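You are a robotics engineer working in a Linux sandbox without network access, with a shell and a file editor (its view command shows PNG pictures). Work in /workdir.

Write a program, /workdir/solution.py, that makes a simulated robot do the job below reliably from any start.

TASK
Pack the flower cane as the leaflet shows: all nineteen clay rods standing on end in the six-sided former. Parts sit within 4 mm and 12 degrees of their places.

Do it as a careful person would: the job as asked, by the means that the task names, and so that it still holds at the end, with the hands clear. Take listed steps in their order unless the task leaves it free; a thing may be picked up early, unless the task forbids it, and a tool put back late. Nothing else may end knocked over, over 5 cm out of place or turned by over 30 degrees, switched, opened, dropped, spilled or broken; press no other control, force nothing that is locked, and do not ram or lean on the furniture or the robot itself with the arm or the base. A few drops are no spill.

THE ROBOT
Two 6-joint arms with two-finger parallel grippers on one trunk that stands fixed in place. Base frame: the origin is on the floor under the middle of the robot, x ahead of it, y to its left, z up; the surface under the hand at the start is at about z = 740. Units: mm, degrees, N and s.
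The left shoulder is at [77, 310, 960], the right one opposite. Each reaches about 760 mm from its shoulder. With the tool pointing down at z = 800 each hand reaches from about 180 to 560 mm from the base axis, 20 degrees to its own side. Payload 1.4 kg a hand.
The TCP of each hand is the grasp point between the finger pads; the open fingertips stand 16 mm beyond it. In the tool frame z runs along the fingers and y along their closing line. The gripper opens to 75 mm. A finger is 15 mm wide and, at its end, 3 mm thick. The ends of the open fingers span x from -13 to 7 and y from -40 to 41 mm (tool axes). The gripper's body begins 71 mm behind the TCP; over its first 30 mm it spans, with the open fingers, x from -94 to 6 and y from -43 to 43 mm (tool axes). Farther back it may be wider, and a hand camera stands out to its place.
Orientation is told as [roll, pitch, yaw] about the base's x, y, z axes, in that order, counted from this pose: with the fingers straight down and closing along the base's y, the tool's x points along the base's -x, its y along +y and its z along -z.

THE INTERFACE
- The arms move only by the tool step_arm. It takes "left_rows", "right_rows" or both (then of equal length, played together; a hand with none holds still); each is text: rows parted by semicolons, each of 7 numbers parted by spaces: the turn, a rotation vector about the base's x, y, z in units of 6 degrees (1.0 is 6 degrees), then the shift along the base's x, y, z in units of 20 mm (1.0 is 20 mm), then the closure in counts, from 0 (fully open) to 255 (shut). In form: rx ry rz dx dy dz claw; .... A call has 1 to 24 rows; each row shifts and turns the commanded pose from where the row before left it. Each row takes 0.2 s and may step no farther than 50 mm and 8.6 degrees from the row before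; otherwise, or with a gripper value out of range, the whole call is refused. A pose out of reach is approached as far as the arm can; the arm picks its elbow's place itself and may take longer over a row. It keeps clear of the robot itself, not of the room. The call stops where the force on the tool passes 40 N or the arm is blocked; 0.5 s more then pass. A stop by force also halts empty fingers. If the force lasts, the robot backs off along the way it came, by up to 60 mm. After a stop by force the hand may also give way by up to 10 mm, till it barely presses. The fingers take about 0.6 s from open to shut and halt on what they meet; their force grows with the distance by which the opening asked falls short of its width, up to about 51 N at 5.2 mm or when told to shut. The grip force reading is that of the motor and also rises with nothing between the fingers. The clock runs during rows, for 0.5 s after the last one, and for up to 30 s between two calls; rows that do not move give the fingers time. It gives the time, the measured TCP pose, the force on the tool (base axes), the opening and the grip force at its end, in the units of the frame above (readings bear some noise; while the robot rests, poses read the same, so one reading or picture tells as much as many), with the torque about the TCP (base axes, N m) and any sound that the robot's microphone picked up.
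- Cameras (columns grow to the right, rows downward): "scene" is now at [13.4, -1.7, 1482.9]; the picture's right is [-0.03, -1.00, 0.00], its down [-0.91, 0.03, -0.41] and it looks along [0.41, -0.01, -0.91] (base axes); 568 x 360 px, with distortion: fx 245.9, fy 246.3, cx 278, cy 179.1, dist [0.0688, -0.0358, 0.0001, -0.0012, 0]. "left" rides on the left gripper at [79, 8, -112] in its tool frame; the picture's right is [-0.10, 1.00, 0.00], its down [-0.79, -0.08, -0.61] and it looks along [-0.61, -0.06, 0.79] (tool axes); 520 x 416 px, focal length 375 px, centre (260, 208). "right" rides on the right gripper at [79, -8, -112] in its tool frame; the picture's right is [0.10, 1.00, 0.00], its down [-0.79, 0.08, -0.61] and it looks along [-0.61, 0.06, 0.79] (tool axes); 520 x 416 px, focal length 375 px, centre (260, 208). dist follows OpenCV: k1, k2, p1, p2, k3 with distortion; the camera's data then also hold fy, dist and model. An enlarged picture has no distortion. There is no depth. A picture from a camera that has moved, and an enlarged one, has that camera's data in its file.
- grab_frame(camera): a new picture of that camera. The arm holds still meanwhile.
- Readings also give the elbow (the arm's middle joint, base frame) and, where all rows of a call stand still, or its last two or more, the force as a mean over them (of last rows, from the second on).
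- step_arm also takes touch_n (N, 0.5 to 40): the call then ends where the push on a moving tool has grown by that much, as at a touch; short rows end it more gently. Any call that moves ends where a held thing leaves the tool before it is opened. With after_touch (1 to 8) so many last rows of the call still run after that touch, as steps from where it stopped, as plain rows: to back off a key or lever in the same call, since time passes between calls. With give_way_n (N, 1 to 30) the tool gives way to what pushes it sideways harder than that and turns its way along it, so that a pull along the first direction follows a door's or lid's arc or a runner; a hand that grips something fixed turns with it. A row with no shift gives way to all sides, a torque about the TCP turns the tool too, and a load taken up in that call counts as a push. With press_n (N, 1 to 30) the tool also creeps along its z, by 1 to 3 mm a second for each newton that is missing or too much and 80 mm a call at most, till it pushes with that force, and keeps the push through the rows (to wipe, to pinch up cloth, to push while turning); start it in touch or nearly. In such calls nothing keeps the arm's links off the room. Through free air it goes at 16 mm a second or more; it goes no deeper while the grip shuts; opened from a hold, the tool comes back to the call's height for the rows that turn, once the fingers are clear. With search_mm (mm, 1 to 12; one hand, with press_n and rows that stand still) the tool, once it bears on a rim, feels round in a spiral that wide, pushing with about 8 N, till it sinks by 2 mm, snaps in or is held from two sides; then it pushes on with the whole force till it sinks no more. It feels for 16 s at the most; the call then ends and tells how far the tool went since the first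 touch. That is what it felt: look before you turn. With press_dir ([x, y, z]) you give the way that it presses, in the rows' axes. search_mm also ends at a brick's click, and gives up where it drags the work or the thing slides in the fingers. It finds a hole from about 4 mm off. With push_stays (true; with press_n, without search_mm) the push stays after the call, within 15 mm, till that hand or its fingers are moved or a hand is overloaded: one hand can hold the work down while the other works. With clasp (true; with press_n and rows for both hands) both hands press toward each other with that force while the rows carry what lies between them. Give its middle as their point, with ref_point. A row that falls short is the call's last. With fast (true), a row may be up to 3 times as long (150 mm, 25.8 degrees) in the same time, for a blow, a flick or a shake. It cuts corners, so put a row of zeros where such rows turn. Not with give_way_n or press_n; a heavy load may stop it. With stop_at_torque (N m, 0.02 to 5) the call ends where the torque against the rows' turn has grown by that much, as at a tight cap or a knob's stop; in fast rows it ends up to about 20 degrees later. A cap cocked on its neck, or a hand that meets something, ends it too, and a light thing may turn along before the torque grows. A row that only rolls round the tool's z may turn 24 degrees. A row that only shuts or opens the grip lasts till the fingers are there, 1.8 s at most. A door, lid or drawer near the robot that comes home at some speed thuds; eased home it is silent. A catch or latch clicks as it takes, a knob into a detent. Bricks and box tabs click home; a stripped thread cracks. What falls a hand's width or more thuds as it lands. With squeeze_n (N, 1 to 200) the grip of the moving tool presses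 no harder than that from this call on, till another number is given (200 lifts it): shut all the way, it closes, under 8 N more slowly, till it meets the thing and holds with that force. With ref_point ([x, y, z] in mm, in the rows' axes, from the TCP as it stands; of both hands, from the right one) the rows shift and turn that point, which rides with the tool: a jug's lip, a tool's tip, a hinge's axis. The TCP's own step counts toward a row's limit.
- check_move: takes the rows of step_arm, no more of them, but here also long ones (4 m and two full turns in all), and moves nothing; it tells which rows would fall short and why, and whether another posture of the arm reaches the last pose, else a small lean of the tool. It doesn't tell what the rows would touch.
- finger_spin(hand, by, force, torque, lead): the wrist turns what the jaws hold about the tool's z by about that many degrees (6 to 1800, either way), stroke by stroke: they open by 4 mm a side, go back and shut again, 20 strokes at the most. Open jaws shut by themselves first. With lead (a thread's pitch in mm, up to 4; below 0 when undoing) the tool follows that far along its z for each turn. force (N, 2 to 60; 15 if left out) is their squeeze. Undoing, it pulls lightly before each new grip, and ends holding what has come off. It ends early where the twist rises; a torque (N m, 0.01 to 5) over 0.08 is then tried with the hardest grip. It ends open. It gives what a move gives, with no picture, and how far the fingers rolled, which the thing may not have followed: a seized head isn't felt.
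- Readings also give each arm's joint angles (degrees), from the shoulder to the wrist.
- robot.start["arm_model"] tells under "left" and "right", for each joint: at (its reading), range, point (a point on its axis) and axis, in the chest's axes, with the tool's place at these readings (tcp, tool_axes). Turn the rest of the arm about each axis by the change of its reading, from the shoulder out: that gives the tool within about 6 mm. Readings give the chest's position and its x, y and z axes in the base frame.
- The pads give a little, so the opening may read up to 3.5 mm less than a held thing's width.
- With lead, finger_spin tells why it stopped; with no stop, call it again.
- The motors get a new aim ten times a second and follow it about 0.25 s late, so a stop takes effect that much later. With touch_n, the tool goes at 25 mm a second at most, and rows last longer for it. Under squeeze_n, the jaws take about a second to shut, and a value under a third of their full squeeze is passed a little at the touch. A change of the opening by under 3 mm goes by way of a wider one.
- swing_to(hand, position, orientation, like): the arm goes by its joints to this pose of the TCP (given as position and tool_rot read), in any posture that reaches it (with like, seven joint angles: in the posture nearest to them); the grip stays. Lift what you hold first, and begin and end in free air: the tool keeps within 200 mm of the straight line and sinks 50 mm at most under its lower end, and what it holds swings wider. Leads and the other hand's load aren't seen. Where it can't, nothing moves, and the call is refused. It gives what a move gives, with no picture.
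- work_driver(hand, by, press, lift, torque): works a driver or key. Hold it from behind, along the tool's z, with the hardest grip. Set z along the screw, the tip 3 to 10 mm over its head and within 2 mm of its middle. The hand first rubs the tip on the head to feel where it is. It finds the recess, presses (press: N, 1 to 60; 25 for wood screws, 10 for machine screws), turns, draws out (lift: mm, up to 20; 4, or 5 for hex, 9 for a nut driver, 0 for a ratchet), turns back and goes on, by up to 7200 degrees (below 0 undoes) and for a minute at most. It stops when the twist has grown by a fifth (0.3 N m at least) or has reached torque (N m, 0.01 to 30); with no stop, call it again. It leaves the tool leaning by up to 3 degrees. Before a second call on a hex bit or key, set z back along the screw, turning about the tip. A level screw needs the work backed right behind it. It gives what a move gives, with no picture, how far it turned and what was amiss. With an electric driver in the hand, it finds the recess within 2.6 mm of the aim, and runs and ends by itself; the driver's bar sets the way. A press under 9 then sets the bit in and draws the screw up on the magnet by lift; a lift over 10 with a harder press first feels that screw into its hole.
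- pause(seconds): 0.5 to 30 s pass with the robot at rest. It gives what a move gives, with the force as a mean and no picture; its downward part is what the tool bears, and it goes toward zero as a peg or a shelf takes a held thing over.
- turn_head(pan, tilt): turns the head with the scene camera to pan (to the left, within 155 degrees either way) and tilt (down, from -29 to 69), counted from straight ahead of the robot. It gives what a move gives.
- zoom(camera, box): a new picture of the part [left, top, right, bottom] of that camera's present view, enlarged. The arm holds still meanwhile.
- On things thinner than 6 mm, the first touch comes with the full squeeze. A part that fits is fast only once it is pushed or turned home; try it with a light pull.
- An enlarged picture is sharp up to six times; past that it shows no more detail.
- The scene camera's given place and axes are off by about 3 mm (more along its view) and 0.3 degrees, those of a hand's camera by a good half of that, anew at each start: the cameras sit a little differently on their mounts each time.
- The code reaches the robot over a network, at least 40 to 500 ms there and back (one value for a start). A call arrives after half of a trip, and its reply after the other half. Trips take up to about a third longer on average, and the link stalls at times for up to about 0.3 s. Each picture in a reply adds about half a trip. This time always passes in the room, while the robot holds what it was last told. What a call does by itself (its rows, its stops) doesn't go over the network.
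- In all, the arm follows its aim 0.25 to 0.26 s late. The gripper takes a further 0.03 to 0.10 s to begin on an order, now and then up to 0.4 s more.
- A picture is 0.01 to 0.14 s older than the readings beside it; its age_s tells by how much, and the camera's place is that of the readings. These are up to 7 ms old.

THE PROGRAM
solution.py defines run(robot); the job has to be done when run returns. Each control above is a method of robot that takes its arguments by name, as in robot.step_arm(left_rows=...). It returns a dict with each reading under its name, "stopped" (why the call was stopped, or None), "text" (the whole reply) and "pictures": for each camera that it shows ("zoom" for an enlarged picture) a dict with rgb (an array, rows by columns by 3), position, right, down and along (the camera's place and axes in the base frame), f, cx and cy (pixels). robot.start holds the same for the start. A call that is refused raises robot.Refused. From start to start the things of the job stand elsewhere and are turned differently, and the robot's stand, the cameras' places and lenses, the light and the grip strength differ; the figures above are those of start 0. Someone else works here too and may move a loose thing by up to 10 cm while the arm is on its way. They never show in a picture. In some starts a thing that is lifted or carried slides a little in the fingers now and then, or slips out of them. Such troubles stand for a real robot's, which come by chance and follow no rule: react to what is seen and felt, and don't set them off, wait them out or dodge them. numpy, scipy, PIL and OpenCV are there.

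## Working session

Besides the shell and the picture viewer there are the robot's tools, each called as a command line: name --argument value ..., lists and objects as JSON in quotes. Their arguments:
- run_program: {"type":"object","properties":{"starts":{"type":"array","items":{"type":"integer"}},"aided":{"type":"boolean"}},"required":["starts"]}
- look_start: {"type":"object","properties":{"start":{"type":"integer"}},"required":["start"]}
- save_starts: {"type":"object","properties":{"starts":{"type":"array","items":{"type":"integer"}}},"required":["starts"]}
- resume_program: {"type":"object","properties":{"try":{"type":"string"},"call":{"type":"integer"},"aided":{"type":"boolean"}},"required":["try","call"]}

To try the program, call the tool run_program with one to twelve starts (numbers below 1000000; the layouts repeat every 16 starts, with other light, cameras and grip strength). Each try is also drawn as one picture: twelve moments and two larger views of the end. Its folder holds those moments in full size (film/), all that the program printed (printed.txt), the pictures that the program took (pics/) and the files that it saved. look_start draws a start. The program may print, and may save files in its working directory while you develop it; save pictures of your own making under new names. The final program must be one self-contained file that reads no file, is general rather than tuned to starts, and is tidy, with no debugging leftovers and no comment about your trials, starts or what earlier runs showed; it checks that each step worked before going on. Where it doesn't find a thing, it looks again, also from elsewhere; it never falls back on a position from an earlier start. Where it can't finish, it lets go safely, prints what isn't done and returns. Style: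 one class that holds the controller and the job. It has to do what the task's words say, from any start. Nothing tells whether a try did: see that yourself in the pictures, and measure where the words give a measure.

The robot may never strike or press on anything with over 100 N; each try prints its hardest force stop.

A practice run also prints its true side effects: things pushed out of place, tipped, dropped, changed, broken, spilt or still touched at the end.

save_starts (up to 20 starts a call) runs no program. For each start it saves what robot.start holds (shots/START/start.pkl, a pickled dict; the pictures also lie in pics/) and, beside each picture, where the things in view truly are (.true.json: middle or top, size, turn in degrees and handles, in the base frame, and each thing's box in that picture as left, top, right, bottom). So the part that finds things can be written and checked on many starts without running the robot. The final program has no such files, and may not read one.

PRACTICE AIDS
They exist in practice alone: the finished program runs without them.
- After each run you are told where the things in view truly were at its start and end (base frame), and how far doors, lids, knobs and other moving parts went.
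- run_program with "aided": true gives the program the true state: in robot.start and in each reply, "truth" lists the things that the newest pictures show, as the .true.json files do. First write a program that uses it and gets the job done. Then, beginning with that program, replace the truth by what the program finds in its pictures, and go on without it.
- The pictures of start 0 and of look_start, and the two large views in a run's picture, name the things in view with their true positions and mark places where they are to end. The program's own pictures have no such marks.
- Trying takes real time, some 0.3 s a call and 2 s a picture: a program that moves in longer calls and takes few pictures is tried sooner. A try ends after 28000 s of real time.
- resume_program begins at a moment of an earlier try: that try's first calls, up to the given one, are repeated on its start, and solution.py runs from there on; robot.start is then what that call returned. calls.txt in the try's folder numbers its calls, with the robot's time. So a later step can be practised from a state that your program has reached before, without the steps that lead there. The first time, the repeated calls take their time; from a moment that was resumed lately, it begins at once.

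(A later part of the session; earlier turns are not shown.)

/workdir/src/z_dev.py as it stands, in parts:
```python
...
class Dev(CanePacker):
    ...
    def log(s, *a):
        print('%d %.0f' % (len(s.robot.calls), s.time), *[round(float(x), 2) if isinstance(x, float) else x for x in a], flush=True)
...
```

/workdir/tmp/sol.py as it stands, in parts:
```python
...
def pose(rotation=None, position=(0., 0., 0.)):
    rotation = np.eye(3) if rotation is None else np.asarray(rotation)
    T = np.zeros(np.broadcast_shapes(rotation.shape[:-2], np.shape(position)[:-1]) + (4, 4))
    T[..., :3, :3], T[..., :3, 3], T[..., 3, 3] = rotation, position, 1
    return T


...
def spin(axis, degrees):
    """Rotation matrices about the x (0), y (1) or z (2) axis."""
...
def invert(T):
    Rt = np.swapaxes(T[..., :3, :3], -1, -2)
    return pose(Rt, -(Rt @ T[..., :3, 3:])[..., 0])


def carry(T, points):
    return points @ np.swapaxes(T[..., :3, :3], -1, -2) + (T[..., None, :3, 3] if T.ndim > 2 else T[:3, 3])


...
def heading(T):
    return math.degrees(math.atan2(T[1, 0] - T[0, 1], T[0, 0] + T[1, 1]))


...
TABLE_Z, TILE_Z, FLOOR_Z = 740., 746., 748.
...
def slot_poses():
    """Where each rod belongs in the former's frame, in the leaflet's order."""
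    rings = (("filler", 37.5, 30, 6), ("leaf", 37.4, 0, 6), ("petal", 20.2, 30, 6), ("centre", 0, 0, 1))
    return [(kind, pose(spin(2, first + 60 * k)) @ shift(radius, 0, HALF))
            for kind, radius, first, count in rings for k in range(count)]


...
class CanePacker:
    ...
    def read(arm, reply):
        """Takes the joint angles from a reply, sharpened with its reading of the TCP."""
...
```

run_program --starts '[162,171,101,164]' --aided true

```text
start 162: the program ran to its end; ended at 1452 s after 629 calls; force stops 0; side effects: none; picture: runs/020_start162/film.png
truly, at the start (base frame, mm): petal rod middle [361.0, 76.0, 763.0], turned -124.0 degrees; petal rod middle [386.0, 127.0, 763.0], turned -127.0 degrees; petal rod middle [410.0, 179.0, 763.0], turned -126.0 degrees; petal rod middle [429.0, 44.0, 763.0], turned -106.0 degrees; petal rod middle [453.0, 95.0, 763.0], turned -123.0 degrees; petal rod middle [478.0, 147.0, 763.0], turned -118.0 degrees; leaf rod middle [435.0, 232.0, 763.0], turned -126.0 degrees; leaf rod middle [503.0, 200.0, 763.0], turned -118.0 degrees; leaf rod middle [460.0, 285.0, 763.0], turned -127.0 degrees; leaf rod middle [334.0, -375.0, 763.0], turned -53.0 degrees; leaf rod middle [400.0, -341.0, 763.0], turned -64.0 degrees; leaf rod middle [361.0, -428.0, 763.0], turned -76.0 degrees; filler rod middle [242.0, -229.0, 763.0], turned -27.0 degrees; filler rod middle [280.0, -272.0, 763.0], turned -57.0 degrees; filler rod middle [307.0, -323.0, 763.0], turned -70.0 degrees; filler rod middle [325.0, -185.0, 763.0], turned -66.0 degrees
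truly, at the end (base frame, mm): petal rod middle [464.0, -79.0, 765.0], turned 90.0 degrees; petal rod middle [483.0, -89.0, 765.0], turned 30.0 degrees; petal rod middle [446.0, -109.0, 765.0], turned -149.0 degrees; petal rod middle [447.0, -88.0, 765.0], turned 150.0 degrees; petal rod middle [484.0, -109.0, 765.0], turned -30.0 degrees; petal rod middle [466.0, -119.0, 765.0], turned -88.0 degrees; leaf rod middle [446.0, -67.0, 765.0], turned 120.0 degrees; leaf rod middle [445.0, -132.0, 765.0], turned -120.0 degrees; leaf rod middle [427.0, -100.0, 765.0], turned -178.0 degrees; leaf rod middle [484.0, -133.0, 765.0], turned -60.0 degrees; leaf rod middle [503.0, -100.0, 765.0], turned -1.0 degrees; leaf rod middle [484.0, -67.0, 765.0], turned 59.0 degrees; filler rod middle [464.0, -62.0, 765.0], turned 90.0 degrees; filler rod middle [466.0, -137.0, 765.0], turned -90.0 degrees; filler rod middle [432.0, -119.0, 765.0], turned -150.0 degrees; filler rod middle [498.0, -81.0, 765.0], turned 30.0 degrees
606 1399     glide [-0.4   1.15  0.26 -1.29  0.04  0.02] [ 0.77  0.38 -1.27  1.82 -2.28 -0.82] miss [-0.14 -0.91  1.01 -0.04 -0.17 -0.01]
607 1402     glide [-0.12  1.56  0.76 -2.48  0.04  0.1 ] [ 0.76  0.15 -0.6   0.89 -2.28 -0.82] miss [ 0.48  1.01  0.75  0.14 -0.28  0.08]
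609 1406   grip 18.6 19.3
611 1409   held 1 0.98 80 [ 0.53  0.03 -1.14 -0.03  0.17  0.69] gap 18.6
612 1411 insert cost 1.2 drop 11.2 room 1.1 [-0.6  0.4] [-0.6  0.4]
612 1411   travel 2 2.0 [30. 12.]
614 1416   still held 0.91 70 0.5 [ 0.37 -0.46 -0.35  0.4   0.53  0.16]
614 1416   former 1 17 0.63 631 [-0.64 -0.47 -0.06 -0.07  0.27 -0.26]
614 1416   steer 0 [ 0.07  5.79 -6.9   0.13  0.23  0.32]
615 1421     glide [ 0.55  0.79  0.06 -0.61 -0.02 -0.27] [-0.69 -1.06  2.43 -2.39  2.23  0.75] miss [ 0.27  0.36  0.47 -0.01 -0.15 -0.14]
616 1421   still held 0.89 67 0.6 [ 0.24 -0.32 -0.28  0.52  0.47 -0.03]
616 1421   former 1 6 0.64 664 [ 0.56  0.62 -0.53  0.05  0.07  0.07]
616 1421   steer 1 [ 0.29  1.15 -0.04 -0.01 -0.1  -0.09]
617 1424     glide [ 0.14 -0.    0.    0.   -0.14 -0.18] [-0.69 -0.    0.   -0.    2.24  0.74] miss [ 0.14 -0.23 -0.12 -0.   -0.03 -0.09]
618 1424   still held 0.87 66 0.6 [ 0.2  -0.32 -0.25  0.37  0.56 -0.1 ]
618 1424   former 1 4 0.65 685 [ 0.01 -0.02 -0.14 -0.04  0.01  0.06]
618 1424   steer 2 [ 0.14 -0.22 -0.25 -0.02 -0.04 -0.05]
619 1428     glide [ 0.    1.    1.06 -2.1   0.    0.  ] [ 0. -0. -0.  0.  0.  0.] miss [-0.32 -0.14  0.19 -0.01 -0.1  -0.04]
620 1428   still held 0.89 55 0.8 [ 0.07 -0.24 -0.2   0.25  0.67 -0.07]
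620 1428   former 1 6 0.66 717 [-0.18 -0.09  0.4  -0.03 -0.02  0.02]
620 1428   entered [ 0.53 -0.07 -0.56  0.1   0.08  0.03]
621 1431     glide [ 0.    0.7   1.2  -2.02  0.    0.  ] [ 0. -0. -0.  0.  0.  0.] miss [ 0.12 -0.32  1.39 -0.01 -0.03 -0.02]
622 1435     glide [ 0.    0.35  0.22 -0.6   0.    0.  ] [ 0.   -0.85  2.1  -2.24  0.    0.  ] miss [-0.03 -0.29  0.65 -0.    0.09 -0.02]
623 1435   still held 0.82 37 0.8 [-0.18  0.02 -0.04  0.27  0.6  -0.13]
623 1435   former 1 7 0.68 679 [ 0.03 -0.18 -0.32  0.01 -0.05 -0.03]
623 1435   steer 0 [ 0.09 -0.4   0.35  0.02  0.06 -0.04]
623 1435   release [-0.69  0.8  10.84 -0.02 -0.06  0.04] depth [9.39]
627 1441   former 1 18 0.73 814 [ 0.26  0.23  0.21 -0.02 -0.19 -0.07]
627 1441    other petal 150 [0.3] 21 [ 0.5   1.4  -0.12 -0.17 -0.11  0.48]
627 1441   placed centre 0 [0.98 1.   0.23 0.25] 52 [ -0.69   1.75   0.61   0.     0.52 -45.61]
627 1441   travel 1 8.9 [24.93 30.  ]
wall 1490 cpu 67

start 171: the program ran to its end; ended at 832 s after 401 calls; force stops 0; side effects: none; picture: runs/020_start171/film.png
truly, at the start (base frame, mm): petal rod middle [328.0, 1.0, 763.0], turned -102.0 degrees; petal rod middle [331.0, 58.0, 763.0], turned -105.0 degrees; petal rod middle [335.0, 115.0, 763.0], turned -104.0 degrees; petal rod middle [403.0, -4.0, 763.0], turned -84.0 degrees; petal rod middle [406.0, 53.0, 763.0], turned -101.0 degrees; petal rod middle [410.0, 110.0, 763.0], turned -97.0 degrees; leaf rod middle [339.0, 173.0, 763.0], turned -105.0 degrees; leaf rod middle [414.0, 169.0, 763.0], turned -96.0 degrees; leaf rod middle [343.0, 232.0, 763.0], turned -105.0 degrees; leaf rod middle [424.0, -453.0, 763.0], turned -83.0 degrees; leaf rod middle [499.0, -457.0, 763.0], turned -94.0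 degrees; leaf rod middle [314.0, -456.0, 757.0], turned -67.0 degrees; filler rod middle [433.0, -280.0, 763.0], turned -105.0 degrees; filler rod middle [430.0, -337.0, 763.0], turned -88.0 degrees; filler rod middle [427.0, -394.0, 763.0], turned -100.0 degrees; filler rod middle [513.0, -284.0, 763.0], turned -96.0 degrees
truly, at the end (base frame, mm): petal rod middle [328.0, 1.0, 763.0], turned -102.0 degrees; petal rod middle [331.0, 58.0, 763.0], turned -105.0 degrees; petal rod middle [335.0, 115.0, 763.0], turned -104.0 degrees; petal rod middle [403.0, -4.0, 763.0], turned -84.0 degrees; petal rod middle [406.0, 53.0, 763.0], turned -101.0 degrees; petal rod middle [410.0, 110.0, 763.0], turned -97.0 degrees; leaf rod middle [248.0, 124.0, 757.0], turned -120.0 degrees; leaf rod middle [414.0, 169.0, 763.0], turned -96.0 degrees; leaf rod middle [343.0, 232.0, 763.0], turned -105.0 degrees; leaf rod middle [483.0, -182.0, 765.0], turned -61.0 degrees; leaf rod middle [503.0, -150.0, 765.0], turned 0.0 degrees; leaf rod middle [483.0, -117.0, 765.0], turned 60.0 degrees; filler rod middle [464.0, -112.0, 765.0], turned 90.0 degrees; filler rod middle [497.0, -131.0, 765.0], turned 30.0 degrees; filler rod middle [497.0, -169.0, 765.0], turned -30.0 degrees; filler rod middle [433.0, -132.0, 765.0], turned 149.0 degrees
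travel 1 14.0 [30. 30.]
375 788 STOP None [ 1.73 -6.54  9.71 -3.42 -2.73  1.11] [3.2, -2.7, 1.4] ce: 5.0
right_joint angles: [-27.9, 21.4, 0.0, 77.5, 81.9, 87.3, -37.2]
right_elbow: [162.9, -354.1, 1206.1]
right joints allow a turn about the tool's z of: [160.0, -80.0]
chest position: [0.0, -0.1, 959.8]
chest axes: [[1.0, 0.0, 0.0], [0.0, 1.0, 0.0], [0.0, 0.0, 1.0]]
head pan, tilt: [-0.1, 57.0]
376 789 TROUBLE the right arm stopped: it fell short
377 792   travel 1 14.0 [30. 30.]
386 796 survey [ 466.83 -153.86] 0.03 10 23 [('centre', array([482.49, 233.99, 749.66]))]
386 796 plan leaf 120 right [249.78 120.17 757.  ] cost 0.7 width 26.6 True tilt 5
386 796   travel 1 2.4 [30.  18.4]
389 808   fits leaf [(np.float64(0.91), np.float64(0.91), np.float64(1.91), -120)]
389 808   rod 14 [0.12 1.69 5.42 0.   0.   0.02]
389 808 plan leaf 120 right [249.83 121.39 761.25] cost 0.5 width 26.7 True tilt 5
389 808   travel 1 1.1 [10.32 12.82]
391 811   fits leaf [(np.float64(0.89), np.float64(0.84), np.float64(1.89), -120)]
391 811   rod 13 [-2.25  0.23 -0.1  -0.   -0.    0.2 ]
391 811 plan leaf 120 right [247.59 121.62 761.15] cost 0.5 width 26.7 True tilt 5
391 811   travel 2 2.0 [11.06 12.83]
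393 814   fits leaf [(np.float64(0.86), np.float64(0.86), np.float64(1.86), -120)]
393 814   rod 13 [-0.2   0.67  0.66 -0.    0.    0.13]
393 814 plan leaf 120 right [247.38 122.29 761.81] cost 0.5 width 26.7 True tilt 5
393 814   travel 1 2.0 [18.83 12.83]
395 816   fits leaf [(np.float64(0.83), np.float64(0.86), np.float64(1.83), -120)]
395 816   rod 13 [ 0.69 -0.23  0.03  0.    0.    0.1 ]
395 816 plan leaf 120 right [248.08 122.06 761.84] cost 0.6 width 26.7 True tilt 5
395 816   travel 2 2.0 [10.55 12.83]
397 819   fits leaf [(np.float64(0.79), np.float64(0.87), np.float64(1.79), -120)]
397 819   rod 13 [ 1.12  0.31  0.74  0.    0.   -0.66]
397 819 plan leaf 120 right [249.19 122.37 762.58] cost 0.6 width 26.7 True tilt 5
397 819 TROUBLE the leaf rod can't be approached
398 822   travel 1 14.0 [30. 30.]
399 828 STOP None [ 2.66 -9.17 11.63 -3.5  -2.75 -0.52] [3.5, -1.3, 2.3] 
right_joint angles: [-28.4, 23.4, 0.0, 77.2, 81.1, 87.6, -39.6]
right_elbow: [170.0, -359.1, 1202.1]
right joints allow a turn about the tool's z of: [160.0, -80.0]
chest position: [0.0, -0.1, 959.8]
chest axes: [[1.0, -0.0001, 0.0], [0.0001, 1.0, 0.0], [0.0, 0.0, 1.0]]
head pan, tilt: [-0.1, 57.0]
400 828 TROUBLE the right arm stopped: it fell short
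400 828   travel 1 14.0 [30. 30.]
wall 895 cpu 39

start 101: the program ran to its end; ended at 1409 s after 645 calls; force stops 0; side effects: none; picture: runs/020_start101/film.png
truly, at the start (base frame, mm): petal rod middle [303.0, 42.0, 763.0], turned -120.0 degrees; petal rod middle [325.0, 94.0, 763.0], turned -123.0 degrees; petal rod middle [346.0, 147.0, 763.0], turned -122.0 degrees; petal rod middle [373.0, 14.0, 763.0], turned -102.0 degrees; petal rod middle [394.0, 67.0, 763.0], turned -119.0 degrees; petal rod middle [415.0, 119.0, 763.0], turned -115.0 degrees; leaf rod middle [368.0, 202.0, 763.0], turned -123.0 degrees; leaf rod middle [437.0, 174.0, 763.0], turned -114.0 degrees; leaf rod middle [393.0, 269.0, 763.0], turned -125.0 degrees; leaf rod middle [349.0, -445.0, 763.0], turned -99.0 degrees; leaf rod middle [420.0, -470.0, 763.0], turned -111.0 degrees; leaf rod middle [261.0, -522.0, 746.0], turned -60.0 degrees; filler rod middle [406.0, -282.0, 763.0], turned -121.0 degrees; filler rod middle [387.0, -336.0, 763.0], turned -104.0 degrees; filler rod middle [369.0, -390.0, 763.0], turned -116.0 degrees; filler rod middle [481.0, -308.0, 763.0], turned -112.0 degrees
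truly, at the end (base frame, mm): petal rod middle [465.0, -129.0, 765.0], turned 90.0 degrees; petal rod middle [484.0, -159.0, 765.0], turned -31.0 degrees; petal rod middle [446.0, -160.0, 765.0], turned -150.0 degrees; petal rod middle [483.0, -139.0, 765.0], turned 30.0 degrees; petal rod middle [465.0, -170.0, 765.0], turned -81.0 degrees; petal rod middle [447.0, -139.0, 765.0], turned 150.0 degrees; leaf rod middle [503.0, -149.0, 765.0], turned -2.0 degrees; leaf rod middle [446.0, -183.0, 765.0], turned -119.0 degrees; leaf rod middle [427.0, -149.0, 765.0], turned -180.0 degrees; leaf rod middle [484.0, -117.0, 765.0], turned 59.0 degrees; leaf rod middle [484.0, -183.0, 765.0], turned -61.0 degrees; leaf rod middle [447.0, -117.0, 765.0], turned 120.0 degrees; filler rod middle [464.0, -188.0, 765.0], turned -90.0 degrees; filler rod middle [433.0, -129.0, 765.0], turned 150.0 degrees; filler rod middle [498.0, -130.0, 765.0], turned 30.0 degrees; filler rod middle [432.0, -169.0, 765.0], turned -150.0 degrees
0.98), np.float64(0.87), np.float64(1.98), 0)]
620 1350   rod 15 [ 0.27 -0.53 -0.58  0.   -0.    0.14]
620 1350 plan centre 0 left [460.83 218.52 762.63] cost 2.6 width 19.3 True tilt 40
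622 1357     glide [ 0.39  2.9   0.95 -3.73  0.35  0.  ] [ 1.06  0.15 -0.61  1.02 -2.52 -0.84] miss [ 0.39 -2.13  0.84  0.01 -0.18 -0.38]
623 1360     glide [-0.28 -0.    0.    0.   -0.08 -0.08] [-1.07 -0.    0.   -0.    2.53  0.84] miss [ 0.17  0.66  0.9   0.14 -0.18 -0.1 ]
624 1364     glide [ 0.08  2.51  0.68 -3.37 -0.02 -0.21] [-0.32  0.07 -1.    1.86  0.98  1.16] miss [ 1.1  -0.07 -0.13 -0.1  -0.24 -0.02]
626 1367   grip 18.4 19.3
628 1370   held 1 0.92 77 [ 0.76 -0.07 -0.85 -0.37  0.19 -1.4 ] gap 18.4
629 1371 insert cost 1.8 drop 9.8 room 1.1 [-0.8  0.4] [-0.8  0.4]
629 1371   travel 2 2.0 [30. 12.]
632 1378   still held 0.96 46 0.9 [ 0.68 -0.75 -0.46 -0.55 -0.26 -0.24]
632 1378   former 1 18 0.7 745 [ 0.19 -0.1  -0.39  0.11  0.1   0.35]
632 1378   steer 0 [ 1.86  6.53 -4.99 -0.03  0.13  0.83]
633 1382     glide [ 0.61  1.03 -0.82 -0.07  0.12  0.19] [ 0.19 -0.96  2.35 -2.44 -0.9  -1.06] miss [ 1.13 -0.16  2.26 -0.18 -0.12  0.24]
634 1382   still held 0.98 47 0.4 [ 0.49 -0.57 -0.37  0.03  0.06 -0.25]
634 1382   former 1 6 0.72 776 [ 0.13  0.52 -0.1   0.04  0.01  0.01]
634 1382   steer 1 [ 0.85  0.23  2.16 -0.16 -0.09  0.24]
635 1386     glide [ 0.    1.    0.53 -1.62  0.    0.  ] [-0.    0.43 -1.1   1.16  0.    0.  ] miss [ 1.    0.09  0.62 -0.17 -0.34  0.22]
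636 1386   still held 0.97 33 0.5 [ 0.04 -0.11 -0.18  0.03 -0.14 -0.01]
636 1386   former 1 6 0.69 711 [-0.04  0.13 -0.05 -0.   -0.09 -0.02]
636 1386   entered [-0.6   0.48 -0.57  0.36  0.15 -0.21]
637 1389     glide [ 0.    0.99  1.14 -2.5   0.    0.  ] [ 0. -0.  0.  0. -0.  0.] miss [ 0.38 -0.02  0.52 -0.16 -0.07  0.2 ]
638 1392     glide [ 0.    0.45  0.31 -0.87  0.    0.  ] [ 0.   -0.74  1.99 -2.25 -0.   -0.  ] miss [-0.11  0.2   0.24 -0.12  0.03  0.2 ]
639 1392   still held 0.73 11 0.5 [-0.15  0.1  -0.05 -0.13  0.11  0.01]
639 1392   former 1 7 0.71 530 [-0.35  0.16 -0.19  0.01 -0.13 -0.  ]
639 1392   steer 0 [-0.52  0.14  0.05 -0.07 -0.05  0.19]
639 1392   release [-0.28  0.26  9.77  0.07  0.05 -0.19] depth [8.02]
643 1398   former 1 18 0.82 933 [-0.07 -0.99  0.28 -0.12  0.16 -0.11]
643 1398    other petal 150 [0.57] 37 [ 1.38  1.63  0.39 -0.01 -0.31  7.22]
643 1398   placed centre 0 [0.62 0.24 0.14 0.18] 33 [ -1.79  -1.05  -0.11   0.19  -0.12 -30.22]
643 1398   travel 1 9.2 [25.17 30.  ]
wall 1487 cpu 70

start 164: the program ran to its end; ended at 1443 s after 666 calls; force stops 0; side effects: none; picture: runs/020_start164/film.png
truly, at the start (base frame, mm): petal rod middle [419.0, 140.0, 763.0], turned -71.0 degrees; petal rod middle [393.0, 191.0, 763.0], turned -74.0 degrees; petal rod middle [367.0, 241.0, 763.0], turned -73.0 degrees; petal rod middle [486.0, 175.0, 763.0], turned -53.0 degrees; petal rod middle [459.0, 225.0, 763.0], turned -70.0 degrees; petal rod middle [433.0, 276.0, 763.0], turned -66.0 degrees; leaf rod middle [339.0, 294.0, 763.0], turned -74.0 degrees; leaf rod middle [406.0, 328.0, 763.0], turned -65.0 degrees; leaf rod middle [312.0, 346.0, 763.0], turned -74.0 degrees; leaf rod middle [370.0, -311.0, 763.0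], turned -81.0 degrees; leaf rod middle [445.0, -313.0, 763.0], turned -93.0 degrees; leaf rod middle [354.0, -383.0, 763.0], turned 41.0 degrees; filler rod middle [374.0, -138.0, 763.0], turned -103.0 degrees; filler rod middle [344.0, -195.0, 763.0], turned 58.0 degrees; filler rod middle [371.0, -252.0, 763.0], turned -98.0 degrees; filler rod middle [454.0, -140.0, 763.0], turned -94.0 degrees
truly, at the end (base frame, mm): petal rod middle [534.0, -10.0, 765.0], turned -30.0 degrees; petal rod middle [534.0, 10.0, 765.0], turned 30.0 degrees; petal rod middle [514.0, 21.0, 765.0], turned 90.0 degrees; petal rod middle [496.0, 10.0, 765.0], turned 151.0 degrees; petal rod middle [497.0, -11.0, 765.0], turned -149.0 degrees; petal rod middle [516.0, -21.0, 765.0], turned -84.0 degrees; leaf rod middle [496.0, -33.0, 765.0], turned -118.0 degrees; leaf rod middle [477.0, 0.0, 765.0], turned -179.0 degrees; leaf rod middle [553.0, 0.0, 765.0], turned 0.0 degrees; leaf rod middle [532.0, 33.0, 765.0], turned 60.0 degrees; leaf rod middle [534.0, -33.0, 765.0], turned -61.0 degrees; leaf rod middle [496.0, 33.0, 765.0], turned 120.0 degrees; filler rod middle [482.0, -19.0, 765.0], turned -150.0 degrees; filler rod middle [548.0, 19.0, 765.0], turned 30.0 degrees; filler rod middle [515.0, -38.0, 765.0], turned -90.0 degrees; filler rod middle [514.0, 38.0, 765.0], turned 90.0 degrees
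647 1405     glide [ 0.31  0.66  0.04 -0.58  0.24 -0.05] [-0.65 -1.31  2.71 -2.39  2.05  1.08] miss [ 1.33  0.61  1.6  -0.2  -0.14  0.21]
648 1408     glide [ 0.14  0.1  -0.52  0.28 -0.16  0.15] [ 0.66 -1.32  2.7  -2.4  -2.06 -1.09] miss [ 1.38 -0.14  2.27  0.19 -0.21 -0.02]
649 1408   still held 0.88 70 0.8 [-0.04  0.07 -0.12  0.54  0.42 -0.01]
649 1408   former 1 6 0.65 747 [ 0.49  0.14  0.15 -0.08 -0.05  0.05]
649 1408   steer 1 [ 1.64  0.24  2.42  0.16 -0.27  0.03]
650 1412     glide [ 0.    0.73  0.93 -1.93  0.    0.  ] [-0.    1.26 -2.63  2.37  0.    0.  ] miss [ 0.15  0.23 -4.48  0.13  0.04  0.02]
651 1412   still held 0.83 65 0.7 [ 0.05  0.03 -0.17  0.51  0.3   0.06]
651 1412   former 1 4 0.66 746 [ 0.13 -0.   -0.12 -0.06 -0.02  0.02]
651 1412   entered [-0.35 -0.11  4.58 -0.09  0.04 -0.03]
652 1415 insert cost 1.4 drop 9.9 room 0.9 [-0.2  0.2] [-0.2  0.2]
653 1415   still held 0.81 65 0.8 [ 0.04 -0.1  -0.22  0.32  0.58  0.07]
653 1415   former 1 6 0.66 748 [ 0.32 -0.23 -0.16  0.05 -0.22  0.02]
653 1415   steer 0 [-2.17  0.24 -5.53  0.18  0.64  0.04]
654 1418     glide [ 0.    0.54  0.12 -0.01  0.    0.  ] [ 0.   -1.3   2.69 -2.39 -0.   -0.  ] miss [ 1.01  0.23  2.12  0.16 -0.25  0.05]
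655 1418   still held 0.89 71 0.8 [-0.02  0.05 -0.15  0.6   0.4  -0.06]
655 1418   former 1 5 0.67 780 [ 0.01  0.08 -0.2   0.03 -0.09  0.01]
655 1418   steer 1 [ 0.94  0.27  1.94  0.21 -0.29  0.05]
656 1422     glide [ 0.    0.55  1.39 -2.23  0.    0.  ] [-0.    1.25 -2.61  2.36  0.    0.  ] miss [ 0.62  0.32 -0.93  0.21 -0.09  0.04]
657 1422   still held 0.83 59 0.9 [ 0.09  0.01 -0.22  0.71  0.41  0.01]
657 1422   former 1 5 0.65 736 [-0.29  0.14  0.51 -0.04  0.18  0.03]
657 1422   entered [-0.49 -0.02  0.48 -0.1   0.08 -0.07]
658 1425     glide [ 0.    1.01  1.07 -2.08  0.    0.  ] [ 0. -0. -0.  0.  0.  0.] miss [ 0.25  0.36  1.64  0.16 -0.29  0.07]
659 1428     glide [ 0.   -0.01  0.9  -1.2   0.    0.  ] [-0.    1.11 -2.39  2.28  0.    0.  ] miss [ 0.23  0.37 -0.49  0.08  0.06  0.07]
660 1428   still held 0.9 44 0.8 [-0.01  0.04 -0.17  0.52  0.43  0.03]
660 1428   former 1 7 0.62 670 [-0.76  1.05  0.56  0.45  0.29  0.33]
660 1428   steer 0 [-0.79  0.54  0.05  0.18  0.47  0.33]
660 1428   release [ 0.59 -0.34  9.83 -0.18 -0.47 -0.33] depth [8.08]
664 1434   former 1 18 0.61 711 [ 0.85 -0.95 -0.67 -0.17 -0.13 -0.26]
664 1434   placed centre 0 [0.91 0.94 0.17 0.14] 51 [ -0.58   0.24   0.01  -0.24   0.25 -45.37]
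664 1434   travel 1 12.0 [27.99 30.  ]
wall 1497 cpu 69
```

View /workdir/runs/020_start164/film.png

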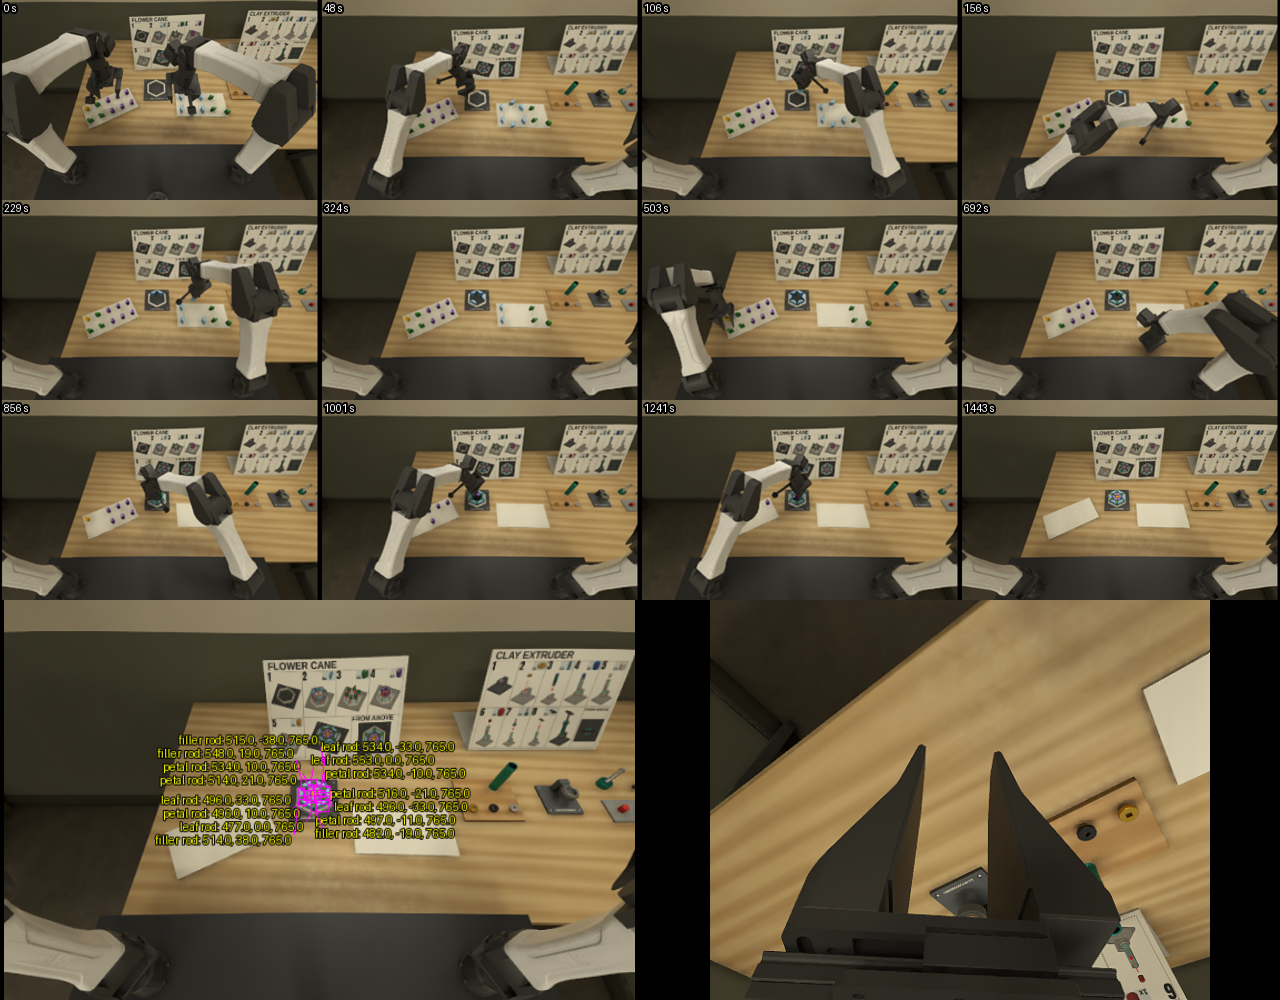

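```bash
cd /workdir; for s in 162 101 164; do echo == $s; grep -E "placed|release|TROUBLE|STOP|TRUE|set down" runs/020_start$s/printed.txt | cut -c1-130 | sed 's/  */ /g' | awk '/release/{r=$0; sub(/.*release/,"",r); next} {print $0 (/placed/? " REL" r:"")}' ; done; python - <<'E'
import pickle
st,calls,mv,sn=pickle.load(open('/workdir/runs/020_start162/log.pkl','rb'))
print([t for t in st['truth'] if 'rod' not in t['name']])
E
```

```text
== 162
59 134 placed filler 30 [0.98 0.98 0.96 0.42] 119 [ 0.48 -0.08 -0.07 0.26 0.25 0.06] REL [ 0.51 -0.01 0.33 0.06 0.17 0.26] depth [11.06]
83 184 placed filler -30 [0.81 0.81 0.39 0.37] 96 [-0.19 -0.6 0.1 0.16 0.04 0.01] REL [ 0.72 -0.08 1.31 -0.3 0.01 -0.02] depth [10.52]
113 257 placed filler 90 [0.72 0.74 0.28 0.23] 59 [-0.28 0.88 -0.1 -0.02 -0.06 -0.17] REL [0.59 0.57 1.07 0.32 0.48 0.18] depth [10.94]
142 326 placed filler 150 [0.86 0.86 0.86 0.43] 105 [-0.32 -0.56 1.42 -0.05 -0.1 -0.28] REL [ 0.07 -0.22 1.4 -0.15 -0.01 -1.04] depth [11.7]
165 372 placed filler -90 [0.89 0.89 0.47 0.43] 108 [-0.59 0.21 -0.2 -0.05 0.38 -0.56] REL [ 0.56 0.56 0.43 0.02 -0.05 -0.18] depth [11.48]
190 426 placed filler -150 [0.74 0.04 0.72 0.34] 89 [ 0.34 -0.63 0.36 -0.23 0.25 -0.17] REL [ 0.66 -0.42 1.93 0.17 -0.14 0.07] depth [11.]
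220 493 placed leaf 0 [0.98 0.96 0.36 0.33] 87 [-0.97 -1.05 0.05 -0.37 0.21 1.28] REL [ 0.25 -0.66 11.49 -0.17 0.12 0.08] depth [8.96]
247 553 placed leaf 60 [0.81 0.79 0.85 0.59] 78 [-0.09 -0.27 2.42 0.39 -0.29 -2.04] REL [ 0.59 -0.14 10.54 -0.12 0.23 -0.07] depth [8.2]
271 606 placed leaf -60 [0.82 0.82 0.3 0.27] 73 [ 0.09 -0.05 0.15 -0.06 0.1 -0.92] REL [ 0.65 0.24 10.57 -0.23 -0.16 0.18] depth [8.7]
298 670 placed leaf -120 [0.37 0.86 0.1 0.09] 63 [-2.37 0.08 -0.09 0.41 0.12 1.12] REL [ 0.64 0.42 10.96 0.16 0. 0.2 ] depth [8.25]
308 695 set down [290. 120. 757.] 5.2 stands True lean 0.0
343 781 placed leaf 120 [0.9 0.9 0.2 0.12] 73 [-1.11 0.6 -0.13 0.38 -0.09 -0.31] REL [ 0.09 0.75 9.11 0.24 -0.19 -0.17] depth [7.81]
378 856 placed leaf 180 [1. 0.4 0.26 0.14] 72 [-0.48 -0.16 0.14 0.06 -0.02 0.71] REL [-0.1 -0.81 11.59 -0.49 0.25 0.72] depth [8.94]
406 928 placed petal 90 [0.88 0.88 0.38 0.3 ] 82 [ 0.8 0.34 0.86 0.38 -0. -0.02] REL [ 0.94 0.15 12.27 0.27 0.36 -0.17] depth [9.84]
432 990 placed petal 150 [0.93 0.84 0.22 0.25] 63 [ 1.66 0.6 1. -0.08 -0.1 -0.14] REL [ 1.35 0.23 9.72 0.07 -0.03 -0.03] depth [7.49]
444 1024 set down [290. 80. 757.] 5.0 stands True lean 0.0
481 1115 placed petal 30 [0.14 0.25 0.12 0.18] 26 [-1.54 0.72 -0.02 0.02 -0.69 1.37] REL [ 1.05 0.76 10.07 -0.15 0.17 0.07] depth [8.41]
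509 1170 set down [330. 0. 757.] 5.3 stands True lean 0.0
547 1254 placed petal -30 [0.63 0.68 0.27 0.19] 61 [ 0.67 0.39 -0.21 -0.18 0.17 0.74] REL [ 1.14 0.2 10.62 -0.05 -0.06 0.01] depth [8.11]
571 1307 placed petal -90 [0.79 0.79 0.23 0.18] 54 [ 0.37 0.75 0.4 0.13 -0.04 1.74] REL [ 1.16 1.02 10.76 -0.08 -0.01 0.05] depth [8.25]
602 1379 placed petal -150 [0.85 0.18 0.16 0.12] 58 [ 0.91 -1.52 0.61 0.12 -0.09 0.77] REL [ 1.25 -1.89 10.56 0.13 0.51 0.37] depth [9.08]
627 1441 placed centre 0 [0.98 1. 0.23 0.25] 52 [ -0.69 1.75 0.61 0. 0.52 -45.61] REL [-0.69 0.8 10.84 -0.02 -0.06 0.04] depth [9.39]
== 101
63 134 placed filler -30 [0.97 0.06 0.96 0.43] 114 [ 0.46 -0.85 0.39 -0.02 -0.09 0.07] REL [ 0.06 -0.71 1.37 -0.05 -0.04 0.15] depth [11.49]
92 195 placed filler 30 [0.88 0.87 0.96 0.39] 116 [ 0.4 -0.92 1.1 0.07 -0.48 -0.43] REL [ 0.26 0.46 0.91 0.05 -0.02 0.46] depth [11.2]
126 267 placed filler 90 [0.86 0.86 0.87 0.42] 103 [ 0.25 1.06 0.79 -0.1 -0.17 -0.49] REL [ 0.52 0.43 0.17 -0.11 0.03 -0.55] depth [10.87]
149 311 placed filler -150 [0.94 0.95 0.94 0.43] 116 [ 0.65 -0.09 0.25 0.11 0.15 -0.19] REL [ 0.67 0.31 -0.05 -0.05 -0.22 -0.15] depth [12.11]
174 358 placed filler -90 [0.83 0.08 0.44 0.43] 99 [ 0.56 -0.88 0.07 0.21 0.19 -0.18] REL [ 0.63 -0.49 -0.05 -0.11 0.2 -0.3 ] depth [10.98]
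183 378 set down [ 330. -280. 757.] 4.7 stands True lean 0.0
220 463 placed filler 150 [0.82 0.82 0.84 0.31] 100 [ 0.15 -0.13 1.12 -0.12 0.07 -0.21] REL [ 0.58 -0.33 0.41 -0.14 -0.09 0.17] depth [10.73]
229 486 set down [ 330. -280. 757.] 5.2 stands True lean 0.0
262 560 placed leaf 60 [0.84 0.53 0.39 0.29] 69 [ 0.3 -0.27 -0.03 0.2 0.02 0.11] REL [ 0.29 -0.33 12.09 0.07 -0.07 0.02] depth [9.28]
291 618 placed leaf -60 [0.24 0.28 0.18 0.17] 24 [-1.51 -0.45 -0.55 0.09 0.01 0.02] REL [ 0.26 0.27 10.11 0.07 -0.3 0.05] depth [8.22]
302 648 set down [250. 120. 757.] 5.0 stands True lean 0.0
342 741 placed leaf 0 [0.8 0.82 0.26 0.25] 75 [-0.47 0.83 0.1 0.14 0.29 -0.56] REL [ 0.48 0.22 10.03 -0.04 0. 0.05] depth [8.11]
371 805 placed leaf -120 [0.91 0.44 0.14 0.16] 64 [ 0.61 -0.06 0.01 0.01 0.28 0.88] REL [ 0.59 -0.04 9.89 0.26 0.21 0.67] depth [9.05]
399 863 placed leaf 180 [0.96 0.36 0.25 0.22] 68 [ 0.29 -0.77 0.37 0.15 0.26 0.47] REL [ 0.49 -0.57 11.03 -0.08 0.2 0.14] depth [9.42]
411 902 set down [ 250.26 -280.22 757.04] 6.9 stands True lean 4.0
449 987 placed leaf 120 [0.97 0.47 0.33 0.31] 72 [-0.16 -0.89 0.08 0.15 0.17 -0.61] REL [ 0.25 -0.79 9.01 0.19 -0.12 -0.14] depth [8.04]
475 1044 placed petal 90 [0.92 0.92 0.38 0.26] 84 [ 0.88 0.3 0.66 -0.05 -0.1 -0.18] REL [ 1.01 0.33 11.21 0.21 0.13 0.09] depth [9.57]
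501 1096 placed petal 30 [0.82 0.84 0.32 0.32] 86 [ 0.57 0.8 -0.09 -0.08 -0.07 -0.4 ] REL [ 0.94 1.16 8.77 -0.23 0.45 -0.03] depth [7.89]
526 1148 placed petal -30 [0.6 0.61 0.23 0.21] 56 [ 0.28 0.71 -0.17 -0.15 0.28 0.19] REL [ 0.63 0.49 8.93 -0.17 0.11 -0.03] depth [8.17]
553 1202 placed petal -90 [0.19 0.07 0.19 0.15] 14 [ 1.67 0.57 4.01 0. -0.01 -1.03] REL [ 1.57 0.36 9.27 -0.18 -0.05 -0.09] depth [8.12]
590 1279 placed petal -150 [0.79 0.71 0.37 0.25] 55 [ 1.92 -0.27 0.81 0.29 -0.02 -0.58] REL [ 1.79 -0.3 11.48 -0.13 0.12 -0.11] depth [8.89]
615 1332 placed petal 150 [0.34 0.19 0.28 0.19] 23 [ 1.9 0.59 -0.56 -0. 0.13 0.64] REL [ 1.1 0.49 11.01 -0.31 -0.18 0.22] depth [9.07]
643 1398 placed centre 0 [0.62 0.24 0.14 0.18] 33 [ -1.79 -1.05 -0.11 0.19 -0.12 -30.22] REL [-0.28 0.26 9.77 0.07 0.05 -0.19] depth [8.02]
== 164
62 132 placed filler -30 [0.88 0.93 0.35 0.31] 94 [ 0.06 0.39 -0.37 0.06 0.27 0.98] REL [ 0.43 -0.4 0.9 0.08 -0.2 0.65] depth [11.35]
90 195 placed filler 30 [0.71 0.06 0.18 0.13] 56 [ 0.33 0.71 -0.16 -0.04 0.32 -0.11] REL [ 0.1 0.59 0.19 0.14 -0.13 -0.07] depth [7.73]
120 260 placed filler 150 [0.97 0.13 0.32 0.2 ] 91 [ 0.04 -0.23 -0.29 -0.05 0.28 -0.18] REL [ 0.1 0.09 1.07 -0.22 0.1 -0.06] depth [11.54]
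147 315 placed filler -90 [0.73 0.06 0.24 0.2 ] 66 [-0.13 0.36 0.01 0.01 -0.1 -0.03] REL [ 0.36 -0.52 0.81 0.01 0.35 -0.96] depth [12.03]
178 382 placed filler -150 [0.79 0.62 0.27 0.14] 68 [-0.55 0.02 0.3 -0.12 0.18 0.56] REL [-0.01 -0.36 1.2 0.33 0.27 -0.88] depth [7.58]
190 413 set down [370. -40. 757.] 5.5 stands True lean 0.0
227 496 placed filler 90 [0.71 0.04 0.18 0.19] 42 [ 0.91 -0.05 -0.09 -0.14 0.14 0.04] REL [ 0.18 -0.27 -0.1 -0.26 -0.26 0.2 ] depth [10.09]
255 552 placed leaf 0 [0.93 0.95 0.88 0.65] 111 [ 0.38 -0.17 0.07 -0.04 0.28 0.49] REL [ 0.4 0.36 10.05 0.48 -0.01 -0.15] depth [8.33]
280 603 placed leaf 180 [0.99 0.2 0.26 0.23] 76 [-0.44 -1.11 -0.09 0.61 -0.04 -1. ] REL [-0.12 -0.81 9.29 -0.17 0.01 0.02] depth [7.68]
305 659 placed leaf -60 [0.9 0.9 0.1 0.05] 65 [ 0.02 0.44 0.08 0.08 0.01 -0.06] REL [ 0.87 -0.33 10.73 0.11 0.16 -0.06] depth [8.93]
314 681 set down [ 250. -200. 757.] 6.2 stands True lean 0.0
348 760 placed leaf 60 [0.92 0.22 0.14 0.09] 67 [ 0.49 1.45 -0.12 0.13 -0.01 -0.1 ] REL [-0.02 0.63 8.27 0.08 -0.06 -0.23] depth [7.86]
371 806 placed leaf -120 [0.91 0.18 0.22 0.15] 67 [-0.36 -0.15 0.31 0.14 0.07 -0.71] REL [-0.14 0.31 10.16 -0.13 0.06 0.01] depth [9.55]
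398 862 placed leaf 120 [0.85 0.23 0.16 0.09] 63 [ 0.67 0.17 -0.05 0.24 -0.14 0.04] REL [ 0.56 0.2 5.96 0.18 -0.14 0.03] depth [5.11]
421 909 placed petal -30 [0.99 1. 0.43 0.3 ] 80 [-0.62 -0.4 0.8 -0.01 -0.05 0.33] REL [ 0.88 -0.75 10.17 -0.27 0.06 -0.23] depth [8.14]
434 944 set down [330. 120. 757.] 6.5 stands True lean 0.0
468 1014 placed petal 30 [0.73 0.73 0.15 0.23] 59 [ 1.49 0.15 0.47 -0.04 0.05 0.31] REL [ 1.43 0.42 10.01 0.11 0.41 0.08] depth [8.78]
478 1038 set down [290. 200. 757.] 6.2 stands True lean 0.0
510 1108 placed petal 90 [0.75 0.73 0.26 0.17] 62 [ 1.58 1.23 0.55 -0.02 0.24 -0.12] REL [ 1.45 0.86 10.58 -0.23 -0.05 -0.03] depth [8.56]
541 1172 placed petal -90 [0.1 0.24 0.12 0.14] 19 [-2.95 -1.38 -0.19 0.14 -0.27 1.56] REL [ 0.5 -1.21 6.17 -1.14 0.02 0.64] depth [4.35]
590 1272 placed petal -150 [0.72 0.71 0.3 0.16] 62 [-0.08 -1.25 0.49 0.25 -0.14 0.54] REL [ 0.16 -1.87 9.9 -0.31 0.54 0.56] depth [8.77]
600 1298 set down [330. 120. 757.] 6.2 stands True lean 0.0
632 1364 placed petal 150 [0.79 0.83 0.23 0.22] 54 [0.13 0.14 0.19 0.3 0.16 1.77] REL [ 1.1 -0.43 11.69 0.46 0.64 0.55] depth [9.32]
664 1434 placed centre 0 [0.91 0.94 0.17 0.14] 51 [ -0.58 0.24 0.01 -0.24 0.25 -45.37] REL [ 0.59 -0.34 9.83 -0.18 -0.47 -0.33] depth [8.08]
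[]
```

```bash
cd /workdir && cat > tmp/t_true.py <<'E'
import sys,glob
exec(open('tmp/sol.py').read())
def former_of(calls,F0):
    P=[]
    for c in calls:
        for t in c[2].get('truth') or []:
            if 'filler' in t['name'] and t['centre'][2]==765 and t['tilt']==0 and np.hypot(*(t['centre'][:2]-F0[:2,3]))<60:
                P.append((round((t['yaw']-heading(F0)-30)/60)%6,*(np.array(t['centre'][:2])-37.7*spin(2,t['yaw'])[:2,0]),(t['yaw']-heading(F0))%60-30))
    P=np.array(P);m=np.mean([P[P[:,0]==k][-50:].mean(0) for k in set(P[:,0])],0)
    return pose(spin(2,heading(F0)+m[3]),(m[1],m[2],FLOOR_Z))
if __name__=='__main__':
  for f in sorted(glob.glob('runs/%s*/log.pkl'%sys.argv[1])):
    st,calls,mv,sn=pickle.load(open(f,'rb'));F=former_of(calls,pickle.loads(sn[-1][1])['former']);print(f,F[:2,3],heading(F))
    last={}
    for i,c in enumerate(calls):
        for t in c[2].get('truth') or []:
            if 'rod' not in t['name'] or np.hypot(*(t['centre'][:2]-F[:2,3]))>62 or t['centre'][2]>772: continue
            kind,pl=min((x for x in slot_poses() if x[0] in t['name']),key=lambda x:np.linalg.norm((F@x[1])[:2,3]-t['centre'][:2]))
            d=carry(invert(F@pl),np.array(t['centre'],float));yaw=0 if kind=='centre' else (t['yaw']-heading(F@pl)+180)%360-180
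            key=(kind,round(heading(pl)));bad=np.linalg.norm(d)>2.3 or t['tilt']>2 or abs(yaw)>4
            s='%s %d %s yaw %d tilt %d'%(*key,d.round(1),yaw,t['tilt'])
            if s!=last.get(key,('',0))[0] and (bad or last.get(key,('',0))[1]) and not (kind=='filler' and t['centre'][2]>768): print('  ',i+1,s)
            last[key]=(s,bad and not (kind=='filler' and t['centre'][2]>768))
    print('  final max',max(np.linalg.norm(np.array(v[0].split('[')[1].split(']')[0].split(),float)) for v in last.values()).round(1),len(last))
E
python tmp/t_true.py 020
```

```text
runs/020_start101/log.pkl [ 464.7  -149.29] 5.240599620925934e-15
   392 filler 150 [-0.3 -3.1  0. ] yaw 0 tilt 0
   441 filler 150 [ 0.1 -1.7  0. ] yaw 0 tilt 0
   551 petal -90 [-6.5 -1.7  2. ] yaw 9 tilt 24
   567 petal -90 [-6.5 -1.7  2. ] yaw 10 tilt 24
   570 petal -90 [-4.5 -1.7  2. ] yaw 12 tilt 18
   571 petal -90 [-4.5 -1.7  2. ] yaw 12 tilt 17
   572 petal -90 [-4.5 -0.7  2. ] yaw 12 tilt 17
   573 petal -90 [0.5 0.3 0. ] yaw 9 tilt 0
  final max 1.8 16
runs/020_start162/log.pkl [465.   -99.75] 7.632783294297951e-17
   479 petal 30 [-1.6 -1.8  0. ] yaw 2 tilt 0
   500 petal 30 [-1.6 -1.8  0. ] yaw 2 tilt 1
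   502 petal 30 [-1.6 -1.8  0. ] yaw 2 tilt 0
   506 petal 30 [-1.1 -0.9  0. ] yaw 2 tilt 1
  final max 1.8 16
runs/020_start164/log.pkl [514.75   0.  ] 1.2698175844150228e-15
   219 filler 90 [-0.5 -0.2  3. ] yaw 0 tilt 0
   221 filler 90 [0.5 0.8 0. ] yaw 0 tilt 0
   393 leaf 120 [0.2 1.1 6. ] yaw 0 tilt 0
   396 leaf 120 [-0.3  0.2  0. ] yaw 0 tilt 0
   535 petal -90 [0.8 0.2 5. ] yaw 1 tilt 1
   539 petal -90 [-3.2 -1.8  0. ] yaw 14 tilt 0
   567 petal -90 [-2.2  0.2  0. ] yaw 13 tilt 0
   575 petal -90 [-2.2  0.2  0. ] yaw 12 tilt 0
   577 petal -90 [-1.2  0.2  0. ] yaw 12 tilt 0
   583 petal -90 [-0.2  1.2  0. ] yaw 11 tilt 0
   584 petal -90 [-0.2  1.2  0. ] yaw 9 tilt 0
   656 petal -90 [-0.2  1.2  0. ] yaw 8 tilt 0
   659 petal -90 [0.8 1.2 0. ] yaw 6 tilt 0
  final max 1.8 16
runs/020_start171/log.pkl [ 464.5  -150.28] -0.2500000000000031
   57 filler -30 [0.9 0.7 3. ] yaw 0 tilt 0
   59 filler -30 [-0.4 -1.2  1. ] yaw 0 tilt 1
   222 filler 150 [-1.1  0.1  3. ] yaw 0 tilt 0
   224 filler 150 [-1.1  0.1  2. ] yaw 0 tilt 1
   226 filler 150 [-1.1  0.1  3. ] yaw 0 tilt 1
   227 filler 150 [-1.1  0.1  0. ] yaw 0 tilt 0
  final max 1.2 7
```

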